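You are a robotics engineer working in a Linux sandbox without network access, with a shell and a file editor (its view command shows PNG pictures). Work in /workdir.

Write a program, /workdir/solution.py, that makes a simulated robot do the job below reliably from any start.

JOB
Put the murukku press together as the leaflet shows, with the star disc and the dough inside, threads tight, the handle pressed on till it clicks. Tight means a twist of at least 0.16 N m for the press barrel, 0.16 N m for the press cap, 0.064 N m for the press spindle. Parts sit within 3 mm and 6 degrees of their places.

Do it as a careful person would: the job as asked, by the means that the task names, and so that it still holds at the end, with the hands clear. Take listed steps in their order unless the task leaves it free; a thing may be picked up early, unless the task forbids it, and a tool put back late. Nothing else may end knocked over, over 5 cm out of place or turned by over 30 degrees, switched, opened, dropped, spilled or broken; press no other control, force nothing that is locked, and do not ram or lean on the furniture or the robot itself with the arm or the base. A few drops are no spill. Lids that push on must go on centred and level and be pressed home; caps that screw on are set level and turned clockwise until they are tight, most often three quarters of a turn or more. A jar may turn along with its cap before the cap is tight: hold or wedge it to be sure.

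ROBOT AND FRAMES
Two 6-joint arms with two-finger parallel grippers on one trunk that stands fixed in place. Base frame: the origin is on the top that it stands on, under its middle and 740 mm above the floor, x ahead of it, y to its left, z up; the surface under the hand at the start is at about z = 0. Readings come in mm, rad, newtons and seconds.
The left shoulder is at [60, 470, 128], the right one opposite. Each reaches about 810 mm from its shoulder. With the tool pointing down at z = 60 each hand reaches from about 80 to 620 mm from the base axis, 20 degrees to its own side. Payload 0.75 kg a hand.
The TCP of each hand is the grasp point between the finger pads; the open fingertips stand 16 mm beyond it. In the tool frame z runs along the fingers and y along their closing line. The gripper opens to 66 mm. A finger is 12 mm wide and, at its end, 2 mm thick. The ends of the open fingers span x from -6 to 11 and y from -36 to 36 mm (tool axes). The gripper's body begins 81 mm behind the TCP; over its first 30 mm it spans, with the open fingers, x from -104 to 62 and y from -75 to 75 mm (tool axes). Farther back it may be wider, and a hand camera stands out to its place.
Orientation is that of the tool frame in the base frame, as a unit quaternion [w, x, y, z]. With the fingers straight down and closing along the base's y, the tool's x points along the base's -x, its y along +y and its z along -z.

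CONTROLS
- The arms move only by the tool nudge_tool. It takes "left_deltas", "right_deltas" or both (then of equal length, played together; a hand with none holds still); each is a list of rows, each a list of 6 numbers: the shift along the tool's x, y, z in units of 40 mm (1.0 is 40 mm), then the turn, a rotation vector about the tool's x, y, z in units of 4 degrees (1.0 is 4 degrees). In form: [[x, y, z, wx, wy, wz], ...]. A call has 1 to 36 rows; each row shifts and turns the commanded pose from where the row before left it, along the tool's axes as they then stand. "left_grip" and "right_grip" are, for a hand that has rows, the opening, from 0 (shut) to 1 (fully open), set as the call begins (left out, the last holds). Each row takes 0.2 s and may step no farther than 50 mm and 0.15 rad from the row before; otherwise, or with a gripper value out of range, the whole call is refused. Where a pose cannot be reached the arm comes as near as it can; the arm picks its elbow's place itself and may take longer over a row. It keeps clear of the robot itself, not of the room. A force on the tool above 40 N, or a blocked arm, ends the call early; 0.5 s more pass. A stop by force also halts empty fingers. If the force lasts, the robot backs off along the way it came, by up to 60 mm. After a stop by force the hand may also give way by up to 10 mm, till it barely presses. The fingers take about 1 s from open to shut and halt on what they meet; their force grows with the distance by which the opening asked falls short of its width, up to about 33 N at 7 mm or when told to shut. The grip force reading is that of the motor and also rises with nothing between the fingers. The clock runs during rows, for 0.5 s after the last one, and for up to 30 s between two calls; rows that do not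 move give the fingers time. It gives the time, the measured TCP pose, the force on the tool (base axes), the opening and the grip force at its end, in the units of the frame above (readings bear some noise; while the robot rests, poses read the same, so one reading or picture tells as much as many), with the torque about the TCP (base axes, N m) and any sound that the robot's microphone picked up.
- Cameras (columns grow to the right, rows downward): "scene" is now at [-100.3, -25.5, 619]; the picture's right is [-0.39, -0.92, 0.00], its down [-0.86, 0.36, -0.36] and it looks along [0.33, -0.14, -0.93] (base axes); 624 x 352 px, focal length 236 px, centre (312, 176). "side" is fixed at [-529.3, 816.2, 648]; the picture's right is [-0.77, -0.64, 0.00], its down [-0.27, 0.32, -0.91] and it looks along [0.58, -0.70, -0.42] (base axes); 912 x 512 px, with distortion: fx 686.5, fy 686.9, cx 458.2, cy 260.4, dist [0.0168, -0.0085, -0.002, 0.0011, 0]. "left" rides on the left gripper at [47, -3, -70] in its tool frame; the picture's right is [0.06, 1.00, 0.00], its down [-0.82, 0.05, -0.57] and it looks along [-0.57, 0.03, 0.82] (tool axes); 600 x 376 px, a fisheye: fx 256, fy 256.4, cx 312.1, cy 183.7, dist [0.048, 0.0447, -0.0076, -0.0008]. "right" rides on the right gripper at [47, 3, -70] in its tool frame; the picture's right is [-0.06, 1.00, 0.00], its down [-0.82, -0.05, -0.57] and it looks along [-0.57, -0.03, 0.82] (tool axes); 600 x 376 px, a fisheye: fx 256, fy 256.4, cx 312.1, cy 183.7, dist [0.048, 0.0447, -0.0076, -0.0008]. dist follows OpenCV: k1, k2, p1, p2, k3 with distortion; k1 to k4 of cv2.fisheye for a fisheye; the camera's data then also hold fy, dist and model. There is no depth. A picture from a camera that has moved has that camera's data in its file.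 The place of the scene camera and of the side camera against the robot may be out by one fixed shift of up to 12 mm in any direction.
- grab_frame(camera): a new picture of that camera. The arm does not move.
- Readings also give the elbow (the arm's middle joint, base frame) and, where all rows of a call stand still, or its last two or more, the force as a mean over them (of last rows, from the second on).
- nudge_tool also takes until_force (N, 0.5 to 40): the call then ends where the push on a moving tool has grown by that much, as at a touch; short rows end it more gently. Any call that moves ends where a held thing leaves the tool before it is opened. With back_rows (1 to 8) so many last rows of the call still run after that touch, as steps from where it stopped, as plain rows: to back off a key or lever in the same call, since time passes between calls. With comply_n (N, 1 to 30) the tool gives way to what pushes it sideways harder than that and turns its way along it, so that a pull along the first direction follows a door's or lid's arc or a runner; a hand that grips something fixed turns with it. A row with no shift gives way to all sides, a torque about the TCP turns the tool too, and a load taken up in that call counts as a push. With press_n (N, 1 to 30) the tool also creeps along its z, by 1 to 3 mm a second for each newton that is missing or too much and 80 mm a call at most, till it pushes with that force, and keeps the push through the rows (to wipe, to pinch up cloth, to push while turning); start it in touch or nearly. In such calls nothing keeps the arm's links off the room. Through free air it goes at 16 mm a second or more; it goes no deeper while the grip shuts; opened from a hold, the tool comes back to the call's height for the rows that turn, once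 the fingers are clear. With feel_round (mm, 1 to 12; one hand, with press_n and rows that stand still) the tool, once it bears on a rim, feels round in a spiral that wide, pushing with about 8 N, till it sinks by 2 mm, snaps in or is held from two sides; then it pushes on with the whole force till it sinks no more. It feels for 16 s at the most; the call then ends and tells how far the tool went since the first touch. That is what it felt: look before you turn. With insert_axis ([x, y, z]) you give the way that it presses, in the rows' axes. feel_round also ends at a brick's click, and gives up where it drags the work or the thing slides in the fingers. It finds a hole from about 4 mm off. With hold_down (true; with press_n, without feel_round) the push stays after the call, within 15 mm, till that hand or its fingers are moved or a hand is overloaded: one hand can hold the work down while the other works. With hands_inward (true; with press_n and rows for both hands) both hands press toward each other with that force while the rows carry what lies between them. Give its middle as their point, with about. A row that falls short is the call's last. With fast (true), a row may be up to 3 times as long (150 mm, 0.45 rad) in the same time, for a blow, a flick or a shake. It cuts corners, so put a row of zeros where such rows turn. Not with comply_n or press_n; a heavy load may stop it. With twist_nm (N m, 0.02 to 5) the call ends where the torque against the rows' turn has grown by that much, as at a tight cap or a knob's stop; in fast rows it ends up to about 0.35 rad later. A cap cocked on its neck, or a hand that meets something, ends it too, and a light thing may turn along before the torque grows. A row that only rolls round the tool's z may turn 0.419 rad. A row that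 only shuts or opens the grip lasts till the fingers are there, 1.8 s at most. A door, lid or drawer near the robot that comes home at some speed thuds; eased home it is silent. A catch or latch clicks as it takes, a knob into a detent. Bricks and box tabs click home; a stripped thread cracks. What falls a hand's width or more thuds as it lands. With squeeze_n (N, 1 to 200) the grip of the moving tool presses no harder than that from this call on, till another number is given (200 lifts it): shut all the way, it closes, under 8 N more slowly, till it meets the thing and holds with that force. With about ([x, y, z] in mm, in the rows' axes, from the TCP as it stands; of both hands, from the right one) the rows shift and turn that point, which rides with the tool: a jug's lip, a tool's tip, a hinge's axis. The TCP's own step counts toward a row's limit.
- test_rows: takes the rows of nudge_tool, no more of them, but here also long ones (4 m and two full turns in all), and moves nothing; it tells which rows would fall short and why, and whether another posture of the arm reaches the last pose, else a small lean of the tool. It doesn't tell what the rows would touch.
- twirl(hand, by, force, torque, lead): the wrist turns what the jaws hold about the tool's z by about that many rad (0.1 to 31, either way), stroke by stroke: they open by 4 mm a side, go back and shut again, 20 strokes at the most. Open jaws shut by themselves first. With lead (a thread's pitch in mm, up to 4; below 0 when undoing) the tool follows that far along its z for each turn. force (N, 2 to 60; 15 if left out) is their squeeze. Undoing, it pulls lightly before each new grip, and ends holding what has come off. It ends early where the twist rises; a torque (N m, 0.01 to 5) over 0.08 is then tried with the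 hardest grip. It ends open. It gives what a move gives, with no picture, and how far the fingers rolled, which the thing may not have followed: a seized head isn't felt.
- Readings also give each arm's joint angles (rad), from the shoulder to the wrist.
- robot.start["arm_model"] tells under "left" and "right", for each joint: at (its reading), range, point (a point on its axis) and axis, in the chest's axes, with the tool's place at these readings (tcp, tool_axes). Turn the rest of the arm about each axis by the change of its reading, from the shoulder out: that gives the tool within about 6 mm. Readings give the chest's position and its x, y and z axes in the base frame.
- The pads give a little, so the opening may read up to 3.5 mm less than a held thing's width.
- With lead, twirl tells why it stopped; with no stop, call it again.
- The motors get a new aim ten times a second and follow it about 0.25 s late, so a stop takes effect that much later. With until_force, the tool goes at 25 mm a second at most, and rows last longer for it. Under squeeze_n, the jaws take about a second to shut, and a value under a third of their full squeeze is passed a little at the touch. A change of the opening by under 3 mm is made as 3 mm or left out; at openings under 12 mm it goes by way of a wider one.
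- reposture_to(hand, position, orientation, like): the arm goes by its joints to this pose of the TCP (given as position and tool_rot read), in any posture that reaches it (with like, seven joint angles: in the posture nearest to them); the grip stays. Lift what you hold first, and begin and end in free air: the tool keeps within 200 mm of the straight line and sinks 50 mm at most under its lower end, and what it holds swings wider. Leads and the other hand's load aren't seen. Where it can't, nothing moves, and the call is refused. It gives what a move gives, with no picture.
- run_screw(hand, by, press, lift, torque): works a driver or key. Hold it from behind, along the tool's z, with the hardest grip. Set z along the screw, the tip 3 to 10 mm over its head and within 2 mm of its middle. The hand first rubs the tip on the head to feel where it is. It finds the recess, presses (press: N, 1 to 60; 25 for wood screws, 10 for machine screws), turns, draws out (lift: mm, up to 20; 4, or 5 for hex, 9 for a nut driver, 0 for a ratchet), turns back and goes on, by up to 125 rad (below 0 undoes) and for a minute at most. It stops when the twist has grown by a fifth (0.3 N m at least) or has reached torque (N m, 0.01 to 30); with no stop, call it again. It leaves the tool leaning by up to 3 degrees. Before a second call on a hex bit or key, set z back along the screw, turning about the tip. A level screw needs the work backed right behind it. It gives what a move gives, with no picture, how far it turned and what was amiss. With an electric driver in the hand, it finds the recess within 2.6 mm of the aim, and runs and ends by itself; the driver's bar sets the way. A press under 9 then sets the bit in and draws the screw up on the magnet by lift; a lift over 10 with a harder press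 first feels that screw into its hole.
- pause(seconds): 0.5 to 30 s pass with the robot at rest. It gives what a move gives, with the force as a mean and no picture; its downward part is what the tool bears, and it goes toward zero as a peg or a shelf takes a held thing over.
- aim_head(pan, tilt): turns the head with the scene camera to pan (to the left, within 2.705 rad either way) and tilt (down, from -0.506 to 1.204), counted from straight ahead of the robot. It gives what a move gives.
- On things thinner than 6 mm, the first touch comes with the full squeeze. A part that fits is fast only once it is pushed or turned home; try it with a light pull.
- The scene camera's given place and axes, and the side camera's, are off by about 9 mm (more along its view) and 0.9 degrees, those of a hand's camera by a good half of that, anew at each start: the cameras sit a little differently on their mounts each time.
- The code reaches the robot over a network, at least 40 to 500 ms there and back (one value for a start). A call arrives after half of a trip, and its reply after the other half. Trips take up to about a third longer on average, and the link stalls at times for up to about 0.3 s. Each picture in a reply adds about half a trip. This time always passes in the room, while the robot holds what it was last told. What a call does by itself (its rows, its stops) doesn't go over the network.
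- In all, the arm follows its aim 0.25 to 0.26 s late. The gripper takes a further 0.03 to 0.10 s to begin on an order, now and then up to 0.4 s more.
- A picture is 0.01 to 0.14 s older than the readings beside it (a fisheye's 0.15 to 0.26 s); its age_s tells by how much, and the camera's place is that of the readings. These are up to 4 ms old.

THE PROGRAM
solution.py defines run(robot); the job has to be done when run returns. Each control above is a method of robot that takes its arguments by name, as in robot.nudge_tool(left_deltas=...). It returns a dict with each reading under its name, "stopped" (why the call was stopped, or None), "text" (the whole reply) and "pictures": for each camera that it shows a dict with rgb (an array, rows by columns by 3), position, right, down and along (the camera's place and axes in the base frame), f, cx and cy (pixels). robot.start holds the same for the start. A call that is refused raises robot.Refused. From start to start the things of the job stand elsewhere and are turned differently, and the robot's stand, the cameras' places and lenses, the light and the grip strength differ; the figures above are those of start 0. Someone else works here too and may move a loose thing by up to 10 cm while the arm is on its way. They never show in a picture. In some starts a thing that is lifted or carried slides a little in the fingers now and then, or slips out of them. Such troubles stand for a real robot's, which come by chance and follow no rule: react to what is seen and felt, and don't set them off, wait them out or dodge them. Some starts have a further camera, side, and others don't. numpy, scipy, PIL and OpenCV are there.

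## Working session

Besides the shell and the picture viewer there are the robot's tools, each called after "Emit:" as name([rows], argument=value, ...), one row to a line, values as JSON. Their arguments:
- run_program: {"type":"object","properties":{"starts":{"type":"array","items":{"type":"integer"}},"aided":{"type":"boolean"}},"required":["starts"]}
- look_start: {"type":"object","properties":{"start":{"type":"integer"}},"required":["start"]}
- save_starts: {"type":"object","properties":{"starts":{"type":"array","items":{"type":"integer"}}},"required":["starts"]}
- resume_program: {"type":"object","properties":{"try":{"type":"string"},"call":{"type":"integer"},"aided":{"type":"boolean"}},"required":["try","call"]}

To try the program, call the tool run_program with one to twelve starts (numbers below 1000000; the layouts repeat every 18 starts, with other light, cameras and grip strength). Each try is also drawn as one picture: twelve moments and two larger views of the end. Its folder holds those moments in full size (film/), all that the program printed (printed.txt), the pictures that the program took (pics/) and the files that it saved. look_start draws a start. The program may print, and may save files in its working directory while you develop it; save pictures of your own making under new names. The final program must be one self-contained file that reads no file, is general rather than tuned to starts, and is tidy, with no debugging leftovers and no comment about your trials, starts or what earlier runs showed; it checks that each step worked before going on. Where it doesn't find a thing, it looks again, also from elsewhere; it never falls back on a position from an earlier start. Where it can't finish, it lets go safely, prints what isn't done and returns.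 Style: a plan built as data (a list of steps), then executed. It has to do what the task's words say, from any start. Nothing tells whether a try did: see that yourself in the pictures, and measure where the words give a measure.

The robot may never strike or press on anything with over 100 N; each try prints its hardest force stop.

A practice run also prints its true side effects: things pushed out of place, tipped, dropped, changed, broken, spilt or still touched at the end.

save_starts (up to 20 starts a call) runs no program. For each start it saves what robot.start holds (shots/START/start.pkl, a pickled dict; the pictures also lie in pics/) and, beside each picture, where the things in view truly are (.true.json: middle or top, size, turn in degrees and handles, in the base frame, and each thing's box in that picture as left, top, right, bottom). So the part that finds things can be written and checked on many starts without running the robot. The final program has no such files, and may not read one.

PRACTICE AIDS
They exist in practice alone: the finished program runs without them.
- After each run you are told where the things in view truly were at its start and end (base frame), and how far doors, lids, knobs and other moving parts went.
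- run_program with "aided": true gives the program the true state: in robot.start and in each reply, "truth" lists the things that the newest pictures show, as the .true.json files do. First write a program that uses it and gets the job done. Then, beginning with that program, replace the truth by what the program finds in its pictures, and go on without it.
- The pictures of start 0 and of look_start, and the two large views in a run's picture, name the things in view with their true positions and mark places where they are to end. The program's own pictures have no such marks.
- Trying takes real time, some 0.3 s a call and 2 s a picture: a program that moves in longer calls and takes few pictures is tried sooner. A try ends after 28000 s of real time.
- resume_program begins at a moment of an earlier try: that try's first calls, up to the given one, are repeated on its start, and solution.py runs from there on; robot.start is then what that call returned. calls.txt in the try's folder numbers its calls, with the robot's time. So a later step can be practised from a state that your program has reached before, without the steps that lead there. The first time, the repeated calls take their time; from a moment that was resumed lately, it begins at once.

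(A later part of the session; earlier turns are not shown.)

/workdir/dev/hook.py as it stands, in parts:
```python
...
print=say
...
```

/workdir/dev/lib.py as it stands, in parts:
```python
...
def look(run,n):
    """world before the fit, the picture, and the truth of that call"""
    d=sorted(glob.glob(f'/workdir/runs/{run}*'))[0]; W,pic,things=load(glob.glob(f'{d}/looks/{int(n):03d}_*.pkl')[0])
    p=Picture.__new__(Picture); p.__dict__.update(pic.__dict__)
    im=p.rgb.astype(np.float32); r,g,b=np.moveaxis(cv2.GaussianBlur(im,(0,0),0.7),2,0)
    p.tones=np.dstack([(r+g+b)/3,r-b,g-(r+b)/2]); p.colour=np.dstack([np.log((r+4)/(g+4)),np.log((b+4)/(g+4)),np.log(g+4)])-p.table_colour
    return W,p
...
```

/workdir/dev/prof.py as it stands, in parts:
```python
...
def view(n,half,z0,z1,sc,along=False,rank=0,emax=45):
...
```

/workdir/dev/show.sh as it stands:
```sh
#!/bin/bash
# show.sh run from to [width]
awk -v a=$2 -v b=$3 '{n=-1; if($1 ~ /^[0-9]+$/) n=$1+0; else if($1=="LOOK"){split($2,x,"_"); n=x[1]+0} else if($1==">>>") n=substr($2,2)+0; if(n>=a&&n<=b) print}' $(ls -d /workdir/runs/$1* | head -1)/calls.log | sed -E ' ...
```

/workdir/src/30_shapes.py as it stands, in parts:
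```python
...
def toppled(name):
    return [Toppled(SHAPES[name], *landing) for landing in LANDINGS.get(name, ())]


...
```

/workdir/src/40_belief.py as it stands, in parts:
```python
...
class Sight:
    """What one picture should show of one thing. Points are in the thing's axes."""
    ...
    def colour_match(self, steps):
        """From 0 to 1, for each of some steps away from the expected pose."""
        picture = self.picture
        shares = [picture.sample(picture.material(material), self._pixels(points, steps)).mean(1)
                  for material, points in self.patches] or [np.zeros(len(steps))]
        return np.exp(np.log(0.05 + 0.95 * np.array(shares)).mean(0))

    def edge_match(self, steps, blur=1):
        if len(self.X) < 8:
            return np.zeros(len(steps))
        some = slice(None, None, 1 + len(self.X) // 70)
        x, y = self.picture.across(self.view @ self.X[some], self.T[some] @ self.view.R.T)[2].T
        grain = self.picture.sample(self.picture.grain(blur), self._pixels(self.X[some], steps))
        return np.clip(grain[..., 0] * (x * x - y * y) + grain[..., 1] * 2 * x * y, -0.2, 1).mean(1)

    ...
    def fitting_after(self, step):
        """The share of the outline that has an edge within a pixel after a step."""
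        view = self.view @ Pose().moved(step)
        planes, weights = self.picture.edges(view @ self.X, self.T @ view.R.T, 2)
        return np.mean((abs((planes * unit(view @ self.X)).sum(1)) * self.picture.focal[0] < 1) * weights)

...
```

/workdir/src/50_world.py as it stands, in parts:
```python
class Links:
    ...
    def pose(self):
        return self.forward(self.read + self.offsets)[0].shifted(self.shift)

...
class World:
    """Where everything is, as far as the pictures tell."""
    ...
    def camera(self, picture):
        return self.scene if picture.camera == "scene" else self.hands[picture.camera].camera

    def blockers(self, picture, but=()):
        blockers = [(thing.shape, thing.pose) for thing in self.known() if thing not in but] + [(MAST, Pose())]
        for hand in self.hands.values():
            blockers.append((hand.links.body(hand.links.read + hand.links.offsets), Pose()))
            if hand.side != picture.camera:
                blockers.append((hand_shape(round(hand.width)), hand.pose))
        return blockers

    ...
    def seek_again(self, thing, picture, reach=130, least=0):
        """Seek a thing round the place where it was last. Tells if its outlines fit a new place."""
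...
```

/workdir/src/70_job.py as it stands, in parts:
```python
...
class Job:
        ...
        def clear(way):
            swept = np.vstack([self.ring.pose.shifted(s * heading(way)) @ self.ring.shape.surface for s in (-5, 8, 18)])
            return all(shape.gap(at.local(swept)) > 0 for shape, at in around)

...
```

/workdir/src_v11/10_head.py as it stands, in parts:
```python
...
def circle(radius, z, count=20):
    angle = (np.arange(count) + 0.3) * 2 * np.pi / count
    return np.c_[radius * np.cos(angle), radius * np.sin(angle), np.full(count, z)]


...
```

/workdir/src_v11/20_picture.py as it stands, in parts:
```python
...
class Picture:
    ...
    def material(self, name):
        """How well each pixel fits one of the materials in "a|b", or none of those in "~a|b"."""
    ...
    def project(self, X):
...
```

```bash
cd /workdir && sed -n 1,400p src/30_shapes.py
```

```text
# ---------------------------------------------------------------------------------------------
# The things: origin at the middle of the underside, z along the axis
# ---------------------------------------------------------------------------------------------

def rim(radius, z, hole=False, frame=Pose()):
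    """A circular edge. Outlines give points and tangents that have the material on their left."""
    def outline(eye, spacing):
        points = circle(radius, z, int(np.clip(2 * np.pi * radius / spacing, 10, 80)))
        tangents = unit(np.cross(EZ, points)) * np.sign(frame.local(eye)[2] - z) * (-1 if hole else 1)
        return frame @ points, tangents @ frame.R.T
    return outline


def wall(radius, low, high, frame=Pose(), flare=0.0):
    """The two side lines of a cylinder as the eye sees them; flare widens it toward its high end."""
    def outline(eye, spacing):
        eye = frame.local(eye)
        away, abreast = np.hypot(*eye[:2]), radius + flare * (eye[2] - low) / (high - low)
        if away < 1.25 * abs(abreast):
            return np.zeros((0, 3)), np.zeros((0, 3))
        seen = (high - low) * away / norm(eye - (low + high) / 2 * EZ)
        count = int(np.clip(seen / spacing, 1, 25))
        shares = (np.arange(count)[:, None] + 0.5) / count
        points, tangents = [], []
        for side in (1, -1):
            out = heading(np.arctan2(eye[1], eye[0]) + side * np.arccos(abreast / away))
            along = flare * out + (high - low) * EZ
            points.append(radius * out + low * EZ + shares * along)
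            tangents.append(np.tile(side * unit(along), (count, 1)))
        return frame @ np.vstack(points), np.vstack(tangents) @ frame.R.T
    return outline


def line(a, b):
    a, b = np.array(a, float), np.array(b, float)

    def outline(eye, spacing):
        count = int(np.clip(norm(b - a) / spacing / 1.3, 2, 25))
        return a + np.outer((np.arange(count) + 0.5) / count, b - a), np.tile(unit(b - a), (count, 1))
    return outline


def chain(*corners):
    return [line(a, b) for a, b in zip(corners, corners[1:])]


def half_turned(corners):
    return [(-x, -y, z) for x, y, z in corners]


class Shape:
    """Solids hide and obstruct, outlines are fitted to edges, patches are matched by colour.

    Patches off the solids tell what lies round the thing where it rests, which is in the pose
    given by rest, turned about the vertical. It looks the same again after a turn by period.
    """

    def __init__(self, height, solids, outlines=(), patches=(), period=None, rest=Pose()):
        self.height, self.solids, self.outlines, self.period, self.rest = height, solids, outlines, period, rest
        self.middle = height / 2 * EZ
        self.patches = [(material, np.vstack(points)) for material, *points in patches]
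        self.own = [patch for patch in self.patches if self.distance(patch[1]).mean() < 1.5]

    def cuts(self, a, b, skin=0.3):
        return np.any([solid.cuts(a, b, skin) for solid in self.solids], axis=0)

    def distance(self, points):
        return np.min([solid.distance(points) for solid in self.solids], axis=0)

    def surface(self):
        return np.vstack([solid.surface() for solid in self.solids])

    def bounds(self):
        return self.surface.min(0) - 4, self.surface.max(0) + 4

    def swing(self, pose):
        """Steps, in its own axes, that shift it along the table's axes and turn it about them at its middle."""
        return twists(self.middle, pose.R.T)

    def gap(self, points, far=40):
        """Least distance of the points from the shape, up to far."""
        near = points[((points > self.bounds[0] - far) & (points < self.bounds[1] + far)).all(1)]
        return self.distance(near).min(initial=far) if len(near) else far


class Squashed(Shape):
    """A soft thing's shape, narrowed along its y."""

    def __init__(self, shape, ratio):
        self.scale = np.array([1, ratio, 1])
        super().__init__(shape.height, shape.solids, [functools.partial(self._outline, o) for o in shape.outlines],
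                         [(material, points * self.scale) for material, points in shape.own])

    def _outline(self, outline, eye, spacing):
        points, tangents = outline(eye / self.scale, spacing)
        return points * self.scale, unit(tangents * self.scale)

    def cuts(self, a, b, skin=0.3):
        return super().cuts(a / self.scale, b / self.scale, skin)


def board(length, extras=()):
    x, y = length / 2, 40
    corners = [(x, y), (-x, y), (-x, -y), (x, -y), (x, y)]
    along = np.linspace(8 - x, x - 8, 9)
    return Shape(
        10, [Box((-x, -y, 0), (x, y, 10)), *extras],
        [edge for z in (0, 10) for edge in chain(*[c + (z,) for c in corners])],
        [("wood", lattice(along, [-33, 33], [10])),
         ("wood", lattice([6 - x, x - 6], [-30, -22, 22, 30], [10])),
         ("table", lattice(along, [-50, 50], [3])),
         ("table", lattice([-x - 10, x + 10], [-25, 0, 25], [3]))], period=np.pi)


WING_TOP = [(33, -4, 15), (54, -4, 24), (62, -4, 20), (62, 4, 20), (54, 4, 24), (33, 4, 15)]
WING_SLOPE = Pose((54, 0, 24), rot(-23.2 * DEG * EY))
BAR = [Pose((0, 0, 23.4), rot(turn * DEG * EY)) for turn in (90, -90)]
SOCKET = Pose((-75, 0, 12))
PEG = Tube(0, 3.5, 10, 22, Pose((40, 0, 0)))
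LEAFLET_FACE = Pose((0, 0, 0), rot(31 * DEG * EY))

SHAPES = {
    "ring": Shape(
        15,
        [Tube(25.4, 30, 0, 12), Tube(28, 30, 12, 15), Tube(17.5, 30, 0, 4)]
        + [solid for turn in (Pose(), upright((0, 0, 0), np.pi)) for solid in (
            Box((30, -4, 0), (62, 4, 14), turn), Box((-25, -4, -10), (0, 4, 0), turn @ WING_SLOPE),
            Box((48, -4, 0), (62, 4, 20), turn))],
        [rim(30, 15), rim(30, 0), rim(17.5, 4, hole=True), wall(30, 1, 14),
         *chain(*WING_TOP), *chain(*half_turned(WING_TOP))],
        [("brass", circle(21, 4.4, 12), circle(28.8, 15.4), circle(30.4, 8)),
         ("brass", [(s * x, 0, z) for s in (1, -1) for x, z in ((38, 18), (45, 21), (52, 24), (57, 23))]),
         ("table|brass", circle(9, 2, 8)),
         ("table", lattice([-48, 48], [-16, 16], [8]), lattice([-16, 0, 16], [-39, 39], [6]))], period=np.pi),
    "disc": Shape(
        3, [Tube(0, 24.5, 0, 3)], [rim(24.5, 3), rim(24.5, 0)],
        [("yellow", circle(13, 3), circle(20.5, 3)), ("table|wood|grey|dark", circle(30, 1))]),
    "barrel": Shape(
        105, [Tube(23.2, 25, 0, 91), Tube(23.2, 24.3, 91, 105)],
        [rim(23.2, 105.2, hole=True), rim(24.3, 105.3), wall(25.1, 10, 88), rim(25, 0)],
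        [("dark", circle(8, 105, 8), circle(17, 105, 14)), ("lit", circle(24, 105.4, 24)),
         ("cool", circle(24, 105.4)), ("lit", circle(33, 105))]),
    "dough": Shape(
        70, [Tube(0, 18.7, 4, 66), Tube(0, 14.9, 0, 70)],
        [rim(18.7, 66), rim(14.9, 70.3), rim(18.7, 4), wall(18.8, 5, 64)],
        [("dough", circle(6, 70.4, 6), circle(12, 70.4, 12)), ("dough|wood", circle(19.1, 45), circle(19.1, 20)),
         ("bright", circle(9, 72, 10)), ("cool", circle(27, 66), circle(30, 6))]),
    "piston": Shape(
        31, [Tube(0, 21, 0, 18), Tube(0, 7, 18, 31)], [rim(21, 18), rim(21, 0), wall(21, 1, 17), rim(7, 31)],
        [("red", circle(11, 18.4, 8), circle(17, 18.4, 14)), ("cool", circle(27, 15))]),
    "cap": Shape(
        26, [Tube(25.5, 28.5, 0, 15), Tube(4.5, 28.5, 12, 15), Tube(4.5, 10, 15, 23), Tube(7, 10, 23, 26)],
        [rim(28.5, 15), rim(28.8, 0), wall(28.8, 1, 14), rim(10, 26), rim(7, 26, hole=True)],
        [("brass", circle(24, 15.4)), ("brass", circle(14, 15.4, 12)), ("table|dark", circle(36, 12))]),
    "spindle": Shape(
        101, [Tube(0, 3.3, 0, 72.4), Tube(0, 10.8, 72.4, 87.2), Tube(0, 4, 87.2, 97), Tube(0, 2.7, 97, 101)],
        [rim(10.8, 87.2), rim(10.8, 72.4), wall(11, 73, 86), wall(3.3, 3, 70), wall(4.1, 88, 96), rim(2.7, 101),
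         rim(3.1, -0.1)],
        [("grey", circle(6.5, 87.6, 8), circle(9, 87.6, 12)), ("table|wood|brass", circle(15.5, 84))]),
    "handle": Shape(
        32, [Tube(0, 8.8, 0, 16)] + [solid for half in BAR for solid in (
            Tube(0, 7.4, 0, 50, half), Tube(0, 8.4, 0, 6, half), Tube(0, 8.5, 42, 50, half), Tube(0, 6, 50, 55, half))],
        [rim(8.9, 0), wall(8.9, 1, 11)] + [outline for half in BAR for outline in (
            wall(8.9, 0, 20, half, -1.6), wall(7.3, 20, 50, half, 1.6), wall(8.9, 50, 55, half, -2.9),
            rim(6, 55, frame=half))],
        [("brown", lattice([-36, -28, -20, -12, 12, 20, 28, 36], [-3, 3], [31.6])),
         ("brown", lattice([-50, -46, 46, 50], [-2, 2], [32.4])),
         ("table|wood|grey", lattice([-44, -28, 28, 44], [-15, 15], [24])),
         ("table|wood|grey", lattice([-63, 63], [-3, 3], [24]))], period=np.pi),
    "saucer": Shape(12, [Tube(0, 44, 0, 5), Tube(44, 54, 7, 8.5), Tube(54, 61.1, 10.5, 12)], [rim(61.1, 12)],
                    [("grey", circle(44, 9), circle(55, 12.4)), ("table", circle(69, 10))]),
    "disc holder": board(250, [Tube(0, 12, 10, 26, Pose((x, 0, 0))) for x in (-83, 0, 83)]
                         + [Tube(0, 24.5, 26, 28.5, Pose((x, 0, 0))) for x in (-83, 83)]),
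    "spindle holder": board(220, [Tube(4.5, 14, -2, 26, SOCKET), PEG]),
    "leaflet": Shape(
        0, [Box((0, -210, 0), (5, 210, 310), LEAFLET_FACE), Box((0, -210, 0), (190, 210, 4))], [],
        [("white", LEAFLET_FACE @ lattice([-1], np.linspace(-196, 196, 11), [14])),
         ("table", lattice([-14], np.linspace(-196, 196, 11), [0])),
         ("white", LEAFLET_FACE @ lattice([-1], [-196, 196], [14, 40, 70, 100])),
         ("table|dark", LEAFLET_FACE @ lattice([-1], [-228, 228], [10, 30, 55, 80]))], period=2 * np.pi),
}


class Part(typing.NamedTuple):
    """How a part is handled. Heights in the press are those of its underside over the table."""

    side: str           # the hand that fetches it, if it can
    grasp: float        # height of the TCP over its underside
    width: float
    squeeze: float
    lift: float         # straight up, to get it off where it stands
    support: str        # what it goes into or onto
    entry: float        # height at which it meets the support
    inside: float       # height below which it has surely gone in
    rest: float         # height at which it is let go, or begins to turn
    home: float         # height at the end
    turns: float = 0    # of its thread, till it is tight
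    twist: float = 0    # N m that it is tightened with


PARTS = {
    "ring": Part("right", 19, 60, 200, 15, "", 0, 0, 0, 0),
    "disc": Part("left", 10, 49, 15, 18, "ring", 23, 23, 23, 4),
    "barrel": Part("left", 95, 50, 200, 15, "ring", 15, 13, 11, 7, 2, 0.25),
    "dough": Part("left", 72, 36, 4, 20, "barrel", 112, 108, 59, 7),
    "piston": Part("right", 36, 14, 25, 15, "barrel", 112, 108, 81, 77),
    "cap": Part("right", 18, 58, 200, 15, "barrel", 112, 109, 106, 102, 2, 0.25),
    "spindle": Part("right", 86, 22, 200, 40, "cap", 128, 123.3, 121, 109, 3, 0.11),
    "handle": Part("right", 24, 17, 200, 28, "spindle", 210, 205, 199, 197),
}


class Toppled(Shape):
    """A part in a pose that it may land in. Its patches are what shows of it, and round it, from above."""

    def __init__(self, shape, turn, material, marks=()):
        turn = rot(np.array(turn) * DEG)
        low, high = (shape.surface @ turn.T).min(0), (shape.surface @ turn.T).max(0)
        rest = Pose(-np.r_[(low + high)[:2] / 2, low[2]], turn)
        xs, ys = (np.arange(-int(size / 2) - 10, size / 2 + 10) for size in (high - low)[:2])
        points = lattice(xs, ys, [0])
        for step in 2.0 ** np.arange(6, -1, -1):
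            probes = points + step * EZ
            points[shape.cuts(rest.local(probes), rest.local(probes + 200 * EZ), 0), 2] += step
        covered = (points[:, 2] > 0).astype(np.uint8).reshape(len(xs), len(ys))
        depth, away = (cv2.distanceTransform(mask, cv2.DIST_L2, 3).ravel() for mask in (covered, 1 - covered))
        points[:, 2] = np.where(depth > 0, points[:, 2] + 1.2, (high - low)[2] / 2)
        random = np.random.default_rng(0)
        patches = [(kind, rest.local(random.permutation(points[chosen & (side * points[:, 0] > 0)])[:24]))
                   for kind, chosen in ((material, depth > 2), ("~" + material, (away > 6) & (away < 9)))
                   for side in (1, -1)]
        super().__init__(shape.height, shape.solids, [*shape.outlines, *marks], patches, 2 * np.pi, rest)


WING_BOTTOM = [(31, 4, 0), (62, 4, 0), (62, -4, 0), (31, -4, 0)]
BARREL_MARKS = [rim(25.1, 7.5), rim(24.5, 97)]
BARREL_GROOVES = 70.5, 89.5     # they tell its upper end from its lower one
CAP_MARKS = [rim(25.5, -0.2, hole=True), rim(4.5, 11.7, hole=True)]
LANDINGS = {
    "ring": [((0, 180, 0), "brass",
              [rim(17.5, -0.2, hole=True), *chain(*WING_BOTTOM), *chain(*half_turned(WING_BOTTOM))])],
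    "disc": [((0, 70, 0), "brass")],
    "barrel": [((0, 90, 0), "steel", BARREL_MARKS)],
    "dough": [((0, 90, 0), "dough")],
    "piston": [((0, turn, 0), "red") for turn in (90, 137)],
    "cap": [((0, turn, 0), "brass", CAP_MARKS) for turn in (90, 150, 180)],
    "spindle": [((0, 85, 0), "steel")],
    "handle": [((90, 0, 0), "brown|brass")],
}


@functools.lru_cache(maxsize=None)
def toppled(name):
    return [Toppled(SHAPES[name], *landing) for landing in LANDINGS.get(name, ())]


# The piston can also stick askew in the barrel's mouth.
ASKEW = Toppled(SHAPES["piston"], (0, 60, 0), "red", [wall(7, 19, 30)])


# Corners of one finger at opening 0 (tool axes): tip, tip's far corner, far edge, outer edge.
TIP, FAR_TIP, FAR_EDGE, OUTER_EDGE = np.array(
    [(8.71, 0.42, 16.32), (-1.03, -0.13, 14.94), (-23.29, 6.1, -45.35), (16.5, 20.21, -25.38)])


def both_fingers(points, width):
    return [(points + width / 2 * EY) * (1, side, 1) for side in (1, -1)]


def open_fingers(width):
    """The fingers as the camera on the same hand sees them."""
    corners = TIP + 0.7 * (OUTER_EDGE - TIP), TIP, FAR_TIP, FAR_TIP + 0.75 * (FAR_EDGE - FAR_TIP)
    one, other = both_fingers(np.array(corners), width)
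    inside = np.vstack([np.linspace(TIP + (-4, 1, -6), FAR_EDGE + (4, 2, 12), 10),
                        np.linspace(TIP + (0, 1, -10), OUTER_EDGE + (-2, -5, 10), 8)])
    beside = np.vstack([np.linspace(FAR_TIP + (-3, -3, 0), FAR_EDGE + (0, -6, 15), 10),
                        np.linspace(TIP + (0, 3, 3), OUTER_EDGE + (-1, -2, 14), 8)])
    return Shape(0, [Box((0, 0, -90), (1, 1, -89))], chain(*one) + chain(*other[::-1]),
                 [("dark", *both_fingers(inside, width)), ("lit", *both_fingers(beside, width))])


def finger_outlines(width):
    corners = np.array([TIP, OUTER_EDGE + (1, -3, 3), (22, 50, -22), (22, 55, -60), (-30, 60, -66),
                        (-30, 7, -66), FAR_EDGE, FAR_TIP, TIP])
    return both_fingers(np.vstack([np.linspace(a, b, 10) for a, b in zip(corners, corners[1:])]), width)


@functools.lru_cache(maxsize=None)
def hand_shape(width):
    """The gripper in the tool's axes."""
    def finger(x0, x1, y0, y1, z0, z1):
        return [Box((x0, width / 2 + y0, z0), (x1, width / 2 + y1, z1)),
                Box((x0, -width / 2 - y1, z0), (x1, -width / 2 - y0, z1))]
    return Shape(0, finger(-5, 11, 0, 6, 2, 16) + finger(-10, 14, 0, 13, -12, 2) + finger(-16, 17, 0, 21, -27, -12)
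                 + finger(-24, 20, 4, 32, -50, -27) + finger(-27, 20, 6, 42, -81, -50)
                 + [Box((-35, -75, -112), (25, 75, -81)), Box((-110, -22, -145), (-20, 22, -95)),
                    Box((25, -16, -100), (62, 16, -64)), Box((-32, -34, -235), (32, 34, -112))])


ARM_BASE = Shape(0, [Tube(0, 105, 0, 25), Tube(0, 75, 0, 230), Box((-200, -65, 0), (0, 65, 75))])
MAST = Shape(0, [Tube(0, 50, 0, 44), Tube(0, 38, 44, 105),
                 Box((-19, -19, -10), (19, 19, 520), Pose((-15, 0, 105), rot(-18.2 * DEG * EY)))])
```

```bash
cd /workdir && cat dev/lib.py dev/t_fd.py && cat src/20_picture.py
```

```text
import glob,sys,pickle,json,time
for _f in sorted(glob.glob('/workdir/src/*.py')): exec(compile(open(_f).read(),_f,'exec'))
np.set_printoptions(precision=2,suppress=True,linewidth=170)
TN={'press foot ring':'ring','star disc':'disc','roll of dough':'dough','press piston':'piston','press barrel':'barrel','press cap':'cap','press spindle':'spindle','press handle':'handle','steel saucer':'saucer','spindle holder':'spindle holder','disc holder':'disc holder','murukku press leaflet':'leaflet'}
def truth(T):
    o={}
    for t in T:
        if t['name'] in TN:
            n=TN[t['name']]; p=np.array([*t['centre'][:2],t['foot_top_z'][0]]); y=t['yaw']*DEG
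            if n=='leaflet': y+=np.pi/2; p=p-82*heading(y)
            o[n]=upright(p,y)
    return o
def start_truth(st):
    return truth([t for f in glob.glob(f'/workdir/shots/{st}/pics/*.true.json') for t in json.load(open(f))['things']])
def draw(W,pic,sights=None,scale=2,patches=False):
    im=cv2.resize((255*(pic.rgb[...,::-1]/255.)**.75).astype(np.uint8),None,fx=scale,fy=scale,interpolation=cv2.INTER_CUBIC)
    for s in (W.sights if sights is None else sights):
        v=s.camera.pose.inv()@s.thing.pose
        for u in pic.project(v@s.X): cv2.circle(im,tuple(np.round((u+.5)*scale-.5).astype(int)),1,(0,255,0),-1)
        if patches:
            for k,(m,p) in enumerate(s.patches):
                for u in pic.project(v@p): cv2.circle(im,tuple(np.round((u+.5)*scale-.5).astype(int)),1,[(0,0,255),(255,0,255),(255,255,0),(0,255,255)][k%4],-1)
    return im
_h=open('/workdir/dev/hook.py').read(); exec(_h[:_h.index('REC=None')])
def look(run,n):
    """world before the fit, the picture, and the truth of that call"""
    d=sorted(glob.glob(f'/workdir/runs/{run}*'))[0]; W,pic,things=load(glob.glob(f'{d}/looks/{int(n):03d}_*.pkl')[0])
    p=Picture.__new__(Picture); p.__dict__.update(pic.__dict__)
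    im=p.rgb.astype(np.float32); r,g,b=np.moveaxis(cv2.GaussianBlur(im,(0,0),0.7),2,0)
    p.tones=np.dstack([(r+g+b)/3,r-b,g-(r+b)/2]); p.colour=np.dstack([np.log((r+4)/(g+4)),np.log((b+4)/(g+4)),np.log(g+4)])-p.table_colour
    return W,p
def looks(run):
    d=sorted(glob.glob(f'/workdir/runs/{run}*'))[0]; return sorted((int(f.split('/')[-1].split('_')[0]),f.split('_')[-1][:-4]) for f in glob.glob(d+'/looks/*.pkl'))
def polar(W,pic,pose,z,r0,r1,ppm=20):
    """plane z of a thing, unwrapped; the angle begins at the side away from the camera"""
    cam=W.camera(pic).pose; e=pose.local(cam.p); a=np.arctan2(e[1],e[0])+np.pi+np.linspace(0,2*np.pi,720)
    r=np.arange(r0,r1,1/ppm)[:,None]; X=np.stack([r*np.cos(a),r*np.sin(a),0*r*a+z],-1)
    im=pic.sample(pic.rgb[...,::-1].copy(),pic.project(cam.local(pose@X)),cv2.INTER_CUBIC).copy()
    for k in range(int(np.ceil(r0)),int(r1)+1):
        y=int((k-r0)*ppm); im[y:y+1,::12]=(0,255,0); cv2.putText(im,str(k),(2,y+4),0,.35,(0,255,255),1)
    return im
Thing.fallen=False

class _Robot:
    start=None
def job_at(run,n):
    W,p=look(run,n); j=Job.__new__(Job); j.world=W; j.robot=_Robot(); j.arms={s:Arm(j.robot,W,s) for s in SIDE}
    j.left,j.right,j.ring=j.arms['left'],j.arms['right'],W['ring']; j.wedged=None; j.turned={}; j.origins={}; j.pictures={p.camera:p}
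    return j
import re,os
exec(open('/workdir/dev/lib.py').read())
name=sys.argv[1]; runs=sys.argv[2:]
LOG=[]
_t=World.try_out
def t2(self,thing,shape,pose,play,picture,blockers):
    r=_t(self,thing,shape,pose,play,picture,blockers)
    if LOG and LOG[-1][3] is pose: pose=LOG.pop()[2]
    LOG.append((r[0],shape,pose,r[1],play)); return r
World.try_out=t2
for run in runs:
    log=open(glob.glob(f'runs/{run}*/calls.log')[0]).read()
    T=[(int(n),np.array([int(x),int(y),int(z)]),float(t)) for n,x,y,z,t in re.findall(name[:4]+r'@(\d+) \[(-?\d+), (-?\d+)\] yaw\S+ z(-?\d+) t(\S+)',log)]
    k=0
    for n,cam in looks(run):
        try: W,p=look(run,n)
        except Exception as e: continue
        t=W[name]
        if not t.base or not getattr(t,'fallen',False) or t.parent is not W.belief: continue
        k+=1
        if k>int(os.environ.get('K',4)): break
        LOG.clear(); was=t.middle; missed=t.missed
        ok=W.seek_again(t,p,250)
        tr=next((x for x in T if x[0]>=n),None)
        L=sorted(LOG,key=lambda l:-l[0]); o=[]
        for m,s,p0,p1,play in L:
            c=p1@s.middle
            if all(norm(c[:2]-q[:2])>25 for q,_ in o) and len(o)<2:
                o.append((c,f"{m:.2f}{'P' if play else ''}{'T'*isinstance(s,Toppled)} dz{(c-p0@s.middle)[2]:+.0f} from{norm((c-was)[:2]):.0f} err{norm(c[:2]-tr[1][:2]) if tr else -1:.0f}"))
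        print(run,n,cam[:2],'M'*missed,ok,' | '.join(x for _,x in o),' true z',tr and (tr[1][2],tr[2]),flush=True)
# ---------------------------------------------------------------------------------------------
# Pictures
# ---------------------------------------------------------------------------------------------

def band(x, a, b, c, d):
    return ramp(x, a, b) * ramp(x, d, c)


# How well a pixel fits a material, from log(R/G), log(B/G) and log(G), each less the table's.
MATERIALS = {
    "table": lambda a, b, g: band(a, -0.2, -0.1, 0.1, 0.2) * ramp(b, -0.22, -0.1) * ramp(g, -1.0, -0.6),
    "brass": lambda a, b, g: band(a, 0.05, 0.15, 0.68, 0.82) * ramp(b, -0.5, -0.72),
    "yellow": lambda a, b, g: band(a, 0.05, 0.15, 0.65, 0.78) * ramp(b, -0.65, -0.85),
    "red": lambda a, b, g: ramp(a, 0.6, 0.85) * ramp(b, -0.62, -0.45),
    "brown": lambda a, b, g: (band(a, 0.15, 0.25, 0.7, 0.8) * band(1.3 * a + b, 0.12, 0.19, 0.45, 0.6)
                              * ramp(g, 0.3, 0.05)),
    "wood": lambda a, b, g: band(a, 0.25, 0.35, 0.58, 0.7) * band(b, -0.9, -0.75, -0.4, -0.28),
    "dough": lambda a, b, g: band(a, 0.1, 0.2, 0.43, 0.53) * band(b, -0.8, -0.66, -0.42, -0.3),
    "grey": lambda a, b, g: (band(a, 0.06, 0.15, 0.32, 0.42) * band(b, -0.48, -0.36, -0.12, -0.04)
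                             * ramp(g, -0.6, -0.25)),
    "steel": lambda a, b, g: band(a, 0.07, 0.13, 0.32, 0.4) * band(b, -0.42, -0.34, -0.11, -0.05) * ramp(g, -1.2, -0.8),
    "white": lambda a, b, g: band(a, 0.06, 0.15, 0.34, 0.42) * ramp(b, -0.45, -0.36) * ramp(g, 0.2, 0.4),
    "dark": lambda a, b, g: ramp(g, -0.3, -0.8) * ramp(a, 0.5, 0.35),
    "lit": lambda a, b, g: ramp(g, -0.75, -0.35),
    "bright": lambda a, b, g: ramp(g, -0.1, 0.3),
    "cool": lambda a, b, g: ramp(b, -0.5, -0.35) * ramp(a, 0.5, 0.38),
}


class Picture:
    """One camera frame: its lens, its colours and its edges. Points are in the camera's axes."""

    def __init__(self, camera, data, table_colour=None):
        self.camera, self.rgb = camera, data["rgb"]
        self.height, self.width = self.rgb.shape[:2]
        self.lens = np.array(data["dist"]) if data.get("model") == "fisheye" else None
        self.focal = np.array([data["f"], data.get("fy", data["f"])])
        self.centre = np.array([data["cx"], data["cy"]])
        axes = np.stack([data["right"], data["down"], data["along"]], 1)
        self.given = Pose(data["position"], Rotation.from_matrix(axes).as_matrix())
        image = self.rgb.astype(np.float32)
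        r, g, b = np.moveaxis(cv2.GaussianBlur(image, (0, 0), 0.7), 2, 0)
        self.tones = np.dstack([(r + g + b) / 3, r - b, g - (r + b) / 2])
        colour = np.dstack([np.log((r + 4) / (g + 4)), np.log((b + 4) / (g + 4)), np.log(g + 4)])
        downward = self.given.R[2, 2] < -0.55 or table_colour is None
        self.table_colour = self._table_colour(colour, table_colour) if downward else table_colour
        self.colour = colour - self.table_colour
        self.maps = {}
        self.usable = np.zeros((self.height, self.width), np.uint8)
        self.usable[3:-3, 3:-3] = 1
        if self.lens is not None:
            rows, columns = np.indices(self.usable.shape)
            self.usable[np.hypot(columns - self.centre[0], rows - self.centre[1]) > 285] = 0

    @staticmethod
    def _table_colour(colour, earlier):
        """The table top is the bluest large surface; it serves as the white balance."""
        pixels = colour[::3, ::3].reshape(-1, 3)
        pixels = pixels[pixels[:, 2] > 3.8]
        blueness = pixels[:, 1] - pixels[:, 0]
        level = np.percentile(blueness, 95) if len(pixels) else 0
        if level < 0.12:
            return np.float32([-0.19, 0.15, 4.6]) if earlier is None else earlier
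        return np.median(pixels[abs(blueness - level + 0.03) < 0.08], axis=0)

    def material(self, name):
        """How well each pixel fits one of the materials in "a|b", or none of those in "~a|b"."""
        if name.startswith("~"):
            return 1 - self.material(name[1:])
        if name not in self.maps:
            channels = np.moveaxis(self.colour, 2, 0)
            fits = [MATERIALS[m](*channels) for m in name.split("|")]
            self.maps[name] = np.max(fits, axis=0).astype(np.float32)
        return self.maps[name]

    def over_table(self, pixels):
        top = cv2.morphologyEx((self.material("table") > 0.7).astype(np.uint8), cv2.MORPH_OPEN, np.ones((7, 7)))
        if top.any():
            cv2.fillConvexPoly(top, cv2.convexHull(cv2.findNonZero(top)), 1)
        return self.sample(top & self.usable, pixels, cv2.INTER_NEAREST) > 0

    def grain(self, blur):
        """The direction of the edges, as cosine and sine of twice the normal's angle."""
        if blur not in self.maps:
            dy, dx = np.gradient(self.tones, axis=(0, 1))
            grain = np.dstack([(dx * dx - dy * dy).sum(2), (2 * dx * dy).sum(2)])
            grain = cv2.GaussianBlur(grain / (norm(grain)[..., None] + 25), (0, 0), blur)
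            self.maps[blur] = grain * max(1, blur / 2)
        return self.maps[blur]

    def _bend(self, angle):
        k, square = self.lens, angle * angle
        return angle * (1 + square * (k[0] + square * (k[1] + square * (k[2] + square * k[3]))))

    def project(self, X):
        if self.lens is None:
            scale = 1 / np.maximum(X[..., 2], 1e-3)
        else:
            off = np.hypot(X[..., 0], X[..., 1]) + 1e-9
            angle = np.arctan2(off, X[..., 2])
            scale = (self._bend(np.minimum(angle, 1.4)) + np.maximum(angle - 1.4, 0)) / off
        return self.centre + self.focal * X[..., :2] * scale[..., None]

    def ray(self, pixels):
        x = (np.asarray(pixels, float) - self.centre) / self.focal
        if self.lens is None:
            return unit(np.concatenate([x, np.ones_like(x[..., :1])], -1))
        angles = np.linspace(0, 1.4, 400)
        angle = np.interp(norm(x), self._bend(angles), angles)[..., None]
        return np.concatenate([unit(x) * np.sin(angle), np.cos(angle)], -1)

    @staticmethod
    def sample(image, pixels, how=cv2.INTER_LINEAR):
        count = pixels.size // 2
        sheet = np.zeros((count // 256 + 1, 256, 2), np.float32)
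        sheet.reshape(-1, 2)[:count] = np.clip(pixels, -9, 9999).reshape(-1, 2)
        values = cv2.remap(image, sheet, None, how).reshape(-1, *image.shape[2:])
        return values[:count].reshape(pixels.shape[:-1] + image.shape[2:])

    def shows(self, pixels):
        return self.sample(self.usable, pixels, cv2.INTER_NEAREST) > 0

    def blank(self, outline):
        """Leave out what lies within a closed outline."""
        mask = np.zeros_like(self.usable)
        cv2.fillPoly(mask, [np.round(np.clip(self.project(outline), -3000, 3000)).astype(np.int32)], 1)
        self.usable[cv2.dilate(mask, np.ones((7, 7), np.uint8)) > 0] = 0

    def groove(self, view, radius, z):
        """How clearly a line runs round a cylinder, whose pose is view, at about a height."""
        x, y, _ = view.inv().p
        angles, heights = np.meshgrid(np.arctan2(y, x) + np.linspace(-0.9, 0.9, 25), spaced(z - 5, z + 5, 0.5))
        pixels = self.project(view @ np.dstack([radius * np.cos(angles), radius * np.sin(angles), heights]))
        light = self.sample(self.colour, pixels)[..., 2]
        return (abs(light[6:] + light[:-6] - 2 * light[3:-3]) * self.shows(pixels).all(0)).mean(1).max()

    def across(self, X, T):
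        """Pixels of the points X, and the tangents T and outward normals as they show there."""
        at = self.project(X)
        along = unit(self.project(X + 0.05 * T) - at)
        return at, along, np.stack([-along[..., 1], along[..., 0]], -1)

    def edges(self, X, T, reach):
        """Seek an edge across each outline point; give its plane through the lens and a weight."""
        at, along, out = self.across(X, T)
        steps = np.arange(-reach - 1, reach + 1.01, 0.5)
        grid = (at[:, None, None] + out[:, None, None] * steps[:, None, None]
                + along[:, None, None] * np.array([[-1.0], [0.0], [1.0]]))
        tones = self.sample(self.tones, grid).mean(2)
        slope, steps = norm(tones[:, 2:] - tones[:, :-2]), steps[1:-1]
        middle = slope[:, 1:-1]
        peaks = (middle >= slope[:, 2:]) & (middle > slope[:, :-2])
        merit = peaks * np.sqrt(middle) * np.exp(-(steps[1:-1] / reach) ** 2)
        i, k = np.arange(len(X)), merit.argmax(1) + 1
        before, top, after = slope[i, k - 1], slope[i, k], slope[i, k + 1]
        offset = steps[k] + np.clip(0.25 * (before - after) / np.minimum(before - 2 * top + after, -1e-6),
                                    -0.5, 0.5)
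        edge = at + out * offset[:, None]
        ray = self.ray(edge)
        planes = unit(np.cross(ray, self.ray(edge + 0.5 * along)))
        return planes, ramp(top, 2, 9) * (merit.max(1) > 0)
```

```bash
cd /workdir && dev/show.sh 079_start1004 521 566 200
```

```text
521 {right: 10} t=1313.2 p=[125.8,5.4,135.7] f=[0.0,0.5,1.0] w=65.5 g=0.1 
>>> @521 STEP put the dough into the barrel t=1313.2 cpu=187
  L522_scene d=0.0/0.0 hand:1.00[3.7,2.1,-0.5] cap:0.67[4.3,0.9,-0.7] pist:0.90[2.9,2.0,-1.0] spin:0.80[3.5,2.1,-0.5] doug:0.51[-18.6,-5.9,9.0]
523 {left: 8} t=1316.8 p=[151.0,102.8,47.5] f=[0.3,-2.0,-1.6] w=0.0 g=6.2 
524 {right: 29} t=1323.4 p=[194.5,-334.2,231.8] f=[0.8,0.2,-0.6] w=65.5 g=0.1 
525 {left: 1, left_grip: 0.94, sq: 200} t=1325.3 p=[151.1,102.9,48.6] f=[0.8,-2.6,-1.2] w=61.9 g=0.1 
526 {left: 2} t=1326.4 p=[151.1,102.9,48.6] f=[0.5,-2.6,-1.3] w=61.9 g=0.1 
527 {left: 24} t=1332.0 p=[216.6,426.9,149.1] f=[-0.2,-0.4,-0.5] w=61.9 g=0.0 
  L528_left d=0.3/0.1 MISS doug(m0.82,c0.6,f0.11)
529 {left: 6} t=1334.7 p=[219.1,422.1,115.7] f=[0.1,-0.3,-0.4] w=61.9 g=0.1 
  L530_left d=0.2/0.1 MISS doug(m0.81,c0.6,f0.18)
531 {left: 8} t=1337.8 p=[214.7,424.3,92.5] f=[0.4,0.2,-0.5] w=61.9 g=0.0 
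532 {left: 5} t=1339.5 p=[215.7,422.6,92.3] f=[-0.5,-0.8,0.0] w=61.9 g=0.0 
  L533_left d=0.2/0.0 MISS doug(m0.77,c0.6)!
>>> @533 put the dough into the barrel: the dough is not where it was
  L534_scene d=0.1/0.0 hand:0.98[3.7,2.1,-0.5] cap:0.67[4.3,0.9,-0.7] pist:0.93[2.9,2.0,-1.0] barr:0.69[3.8,2.6,0.0] spin:0.95[3.5,2.1,-0.5] ring:0.84[3.9,2.6,0.6]MOVED[-3,1,0][0,0,-6] doug:0.52[-18.4
  L535_scene d=0.1/0.0 hand:0.98[3.7,2.1,-0.5] cap:0.67[4.3,0.9,-0.7] pist:0.92[2.9,2.0,-1.0] barr:0.80[3.6,2.6,0.0] spin:0.90[3.5,2.1,-0.5] ring:0.87[3.8,2.5,0.6] doug:0.65[-18.4,-5.8,9.0]
536 {left: 1, left_grip: 0.94, sq: 200} t=1344.1 p=[215.7,422.6,92.3] f=[0.1,-1.1,0.7] w=61.9 g=0.1 
537 {left: 2} t=1345.2 p=[215.7,422.6,92.3] f=[0.4,-1.2,0.3] w=61.9 g=0.0 
538 {left: 11} t=1348.2 p=[215.2,425.8,146.7] f=[0.5,0.3,-0.4] w=61.9 g=0.1 
  L539_left d=0.3/0.1 MISS doug(m0.90,c0.7,f0.14)
540 {left: 6} t=1350.9 p=[217.5,421.9,115.1] f=[-1.1,0.0,0.0] w=61.9 g=0.1 
  L541_left d=0.1/0.1 MISS doug(m0.93,c0.7,f0.15)
542 {left: 8} t=1353.9 p=[217.1,425.0,93.0] f=[-0.5,1.3,-0.7] w=61.9 g=0.0 
543 {left: 5} t=1355.6 p=[215.9,423.4,92.9] f=[0.9,-0.6,0.3] w=61.9 g=0.0 
  L544_left d=0.1/0.1 MISS doug(m0.86,c0.7,f0.11)
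>>> @544 put the dough into the barrel: the dough cannot be made out
  L545_scene d=0.1/0.0 hand:1.00[3.7,2.1,-0.5] cap:0.67[4.4,0.9,-0.7] pist:0.93[2.9,2.0,-1.0] barr:0.87[3.5,2.5,0.0] spin:0.95[3.5,2.1,-0.5] ring:0.87[3.8,2.4,0.6] doug:0.56[-14.6,-4.4,9.0]MOVED[4,1,0
  L546_scene d=0.1/0.0 hand:0.98[3.7,2.1,-0.5] cap:0.67[4.4,0.9,-0.7] pist:0.93[2.9,2.0,-1.0] barr:0.87[3.4,2.5,-0.0] spin:0.95[3.5,2.1,-0.5] ring:0.87[3.8,2.4,0.6] doug:0.51[-11.1,0.6,9.0]MOVED[3,5,0
547 {left: 1, left_grip: 0.94, sq: 200} t=1360.2 p=[215.9,423.4,92.9] f=[-0.1,-0.2,0.2] w=61.9 g=0.0 
548 {left: 2} t=1361.3 p=[215.9,423.4,92.9] f=[0.0,-0.3,-1.2] w=61.9 g=0.1 
549 {left: 11} t=1364.2 p=[223.0,431.2,146.5] f=[1.1,-0.7,1.0] w=61.9 g=0.1 
  L550_left d=0.1/0.1 MISS doug(m0.87,c0.6,f0.13)
551 {left: 6} t=1367.0 p=[224.2,428.9,115.5] f=[-0.1,-0.3,-0.6] w=61.9 g=0.0 
  L552_left d=0.2/0.0 MISS doug(m0.84,c0.6,f0.17)
553 {left: 8} t=1370.0 p=[223.7,429.9,92.5] f=[0.3,-1.4,0.2] w=61.9 g=0.1 
  L554_left d=0.1/0.1 MISS doug(m0.76,c0.6)!
>>> @554 put the dough into the barrel: the dough is not where it was
  L555_scene d=0.1/0.0 hand:0.98[3.7,2.1,-0.5] cap:0.67[4.4,0.9,-0.7] pist:0.90[2.9,1.9,-1.0] barr:0.90[3.4,2.5,-0.0] spin:0.90[3.5,2.1,-0.5] ring:0.90[3.8,2.4,0.6] doug:0.55[-14.1,-3.0,9.0]MOVED[-3,-
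  L556_scene d=0.1/0.0 hand:1.00[3.7,2.1,-0.5] cap:0.67[4.4,0.9,-0.7] pist:0.92[2.9,1.9,-1.0] barr:0.90[3.3,2.5,-0.0] spin:0.90[3.5,2.1,-0.5] ring:0.87[3.8,2.4,0.6] doug:0.57[-15.4,-3.8,9.0]
557 {left: 1, left_grip: 0.94, sq: 200} t=1374.6 p=[223.8,429.9,92.5] f=[-0.7,-0.4,1.1] w=61.9 g=0.0 
558 {left: 2} t=1375.7 p=[223.8,429.9,92.5] f=[-0.5,-0.6,-0.3] w=61.9 g=0.2 
559 {left: 11} t=1378.7 p=[220.8,425.7,147.2] f=[0.4,0.5,-0.6] w=61.9 g=0.1 
  L560_left d=0.1/0.1 MISS doug(m0.97,c0.6,f0.20)
561 {left: 6} t=1381.6 p=[219.7,425.1,115.1] f=[1.9,0.3,0.0] w=61.9 g=0.0 
  L562_left d=0.1/0.0 MISS doug(m0.87,c0.6,f0.17)
563 {left: 8} t=1384.7 p=[218.4,425.6,92.1] f=[-0.4,-0.7,-0.3] w=61.9 g=0.1 
  L564_left d=0.3/0.1 MISS doug(m0.81,c0.6,f0.11)
>>> @564 put the dough into the barrel: the dough cannot be made out
  L565_scene d=0.1/0.0 hand:1.00[3.7,2.1,-0.5] cap:0.67[4.4,0.9,-0.7] pist:0.93[3.0,1.9,-1.0] barr:0.86[3.3,2.5,-0.1] spin:0.95[3.5,2.0,-0.5] doug:0.60[-18.5,-5.9,9.0] ring:0.87[3.8,2.4,0.6]
  L566_scene d=0.1/0.0 hand:1.00[3.7,2.1,-0.5] cap:0.67[4.4,0.9,-0.7] pist:0.92[3.0,1.9,-1.0] barr:0.86[3.3,2.5,-0.1] spin:0.95[3.5,2.0,-0.5] doug:0.59[-18.5,-6.1,9.0] ring:0.87[3.8,2.3,0.6]
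```

```bash
cd /workdir && cat > dev/t_b.py <<'E'
exec(open('/workdir/dev/lib.py').read())
run=sys.argv[1]; name=sys.argv[2]
LOG=[]
_t=World.try_out
def t2(self,thing,shape,pose,play,picture,blockers):
    r=_t(self,thing,shape,pose,play,picture,blockers)
    LOG.append((r[0],shape,pose,r[1],r[2])); return r
World.try_out=t2
ims=[]
for n in sys.argv[3:]:
    W,p=look(run,n); t=W[name]; t.fallen=True; LOG.clear()
    t0=time.time(); ok=W.seek_again(t,p,250); dt=time.time()-t0
    print(n,p.camera,ok,f'{dt:.1f}s',t.middle,t.pose.R[:,2])
    im=cv2.resize(p.rgb[...,::-1],None,fx=1.5,fy=1.5,interpolation=cv2.INTER_CUBIC)
    mat=cv2.resize((p.material(toppled(name)[0].patches[0][0])*255).astype(np.uint8),None,fx=1.5,fy=1.5)[...,None].repeat(3,2)
    for k,(m,s,p0,p1,play) in enumerate(sorted(LOG,key=lambda l:-l[0])[:4]):
        si=Sight(t,p,W.camera(p),W.blockers(p,[t]),s,p1)
        z=np.zeros((1,6))
        print('  ',f'{m:.2f}',isinstance(s,Toppled),p0@s.middle,p1@s.middle,p1.R[:,2],play,'col %.2f edge %.2f fit %.2f'%(si.colour_match(z)[0],si.edge_match(z)[0],si.fitting_after(z[0]) if len(si.X) else 0))
        if k==0:
            for u in p.project(si.view@si.X): cv2.circle(im,tuple(np.round((u+.5)*1.5-.5).astype(int)),1,(0,255,0),-1)
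            for kk,(mm,pp) in enumerate(si.patches):
                for u in p.project(si.view@pp): cv2.circle(mat,tuple(np.round((u+.5)*1.5-.5).astype(int)),2,[(0,0,255),(255,0,255),(255,255,0),(0,255,255)][kk%4],-1)
    ims.append(np.hstack([im,mat]))
cv2.imwrite('v/a.png',np.vstack(ims))
E
OMP_NUM_THREADS=1 python3 dev/t_b.py 079_start1004 barrel 103 141 145
```

```text
103 left False 0.7s [189.4 321.6  37.6] [-0.2 -1.   0.1]
   1.18 True [222.6 348.5  32.4] [222.9 352.3  33.8] [ 0.9  0.5 -0.1] (2.5, 5) col 0.92 edge 0.16 fit 0.18
   1.15 True [227.4 353.6  29.5] [222.6 348.5  32.4] [0.8 0.6 0.1] (2.5, 5) col 0.92 edge 0.17 fit 0.18
   1.03 True [365.4 148.3  28.2] [366.  143.5  30.1] [-0.2 -1.  -0. ] (2.5, 5) col 0.99 edge 0.05 fit 0.16
   1.02 True [359.4 149.6  24.7] [365.4 148.3  28.2] [ 0. -1. -0.] (2.5, 5) col 0.95 edge 0.03 fit 0.11
141 left True 0.8s [241.9 307.6  32.1] [ 0.3  0.9 -0.1]
   1.22 True [240.9 307.1  31.5] [241.9 307.6  32.1] [ 0.3  0.9 -0.1] (2.5, 5) col 0.95 edge 0.25 fit 0.37
   1.20 True [238.5 307.1  33. ] [240.9 307.1  31.5] [ 0.3  0.9 -0. ] (2.5, 5) col 0.96 edge 0.27 fit 0.41
   1.19 True [239.3 311.7  37.5] [242.2 316.5  35.2] [ 0.3  0.9 -0.1] (2.5, 5) col 0.96 edge 0.21 fit 0.39
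   1.05 True [232.5 301.1  33. ] [239.3 311.7  37.5] [ 0.4  0.9 -0.2] (2.5, 5) col 0.91 edge 0.23 fit 0.36
145 left False 1.0s [228.4 353.   34.6] [-0.9 -0.5 -0.1]
   1.15 True [226.2 354.2  33.6] [225.  354.7  34.8] [0.9 0.5 0. ] (2.5, 5) col 0.90 edge 0.20 fit 0.22
   1.12 True [230.4 355.   29.5] [226.2 354.2  33.6] [0.9 0.5 0.1] (2.5, 5) col 0.92 edge 0.20 fit 0.24
   1.10 True [230.4 367.   29.5] [230.2 365.9  34.8] [-0.9  0.3 -0. ] (2.5, 5) col 0.81 edge 0.14 fit 0.20
   1.09 True [206.7 368.5  37.7] [206.4 370.8  34.5] [-0.5 -0.9 -0.1] (2.5, 5) col 0.94 edge 0.14 fit 0.20
```

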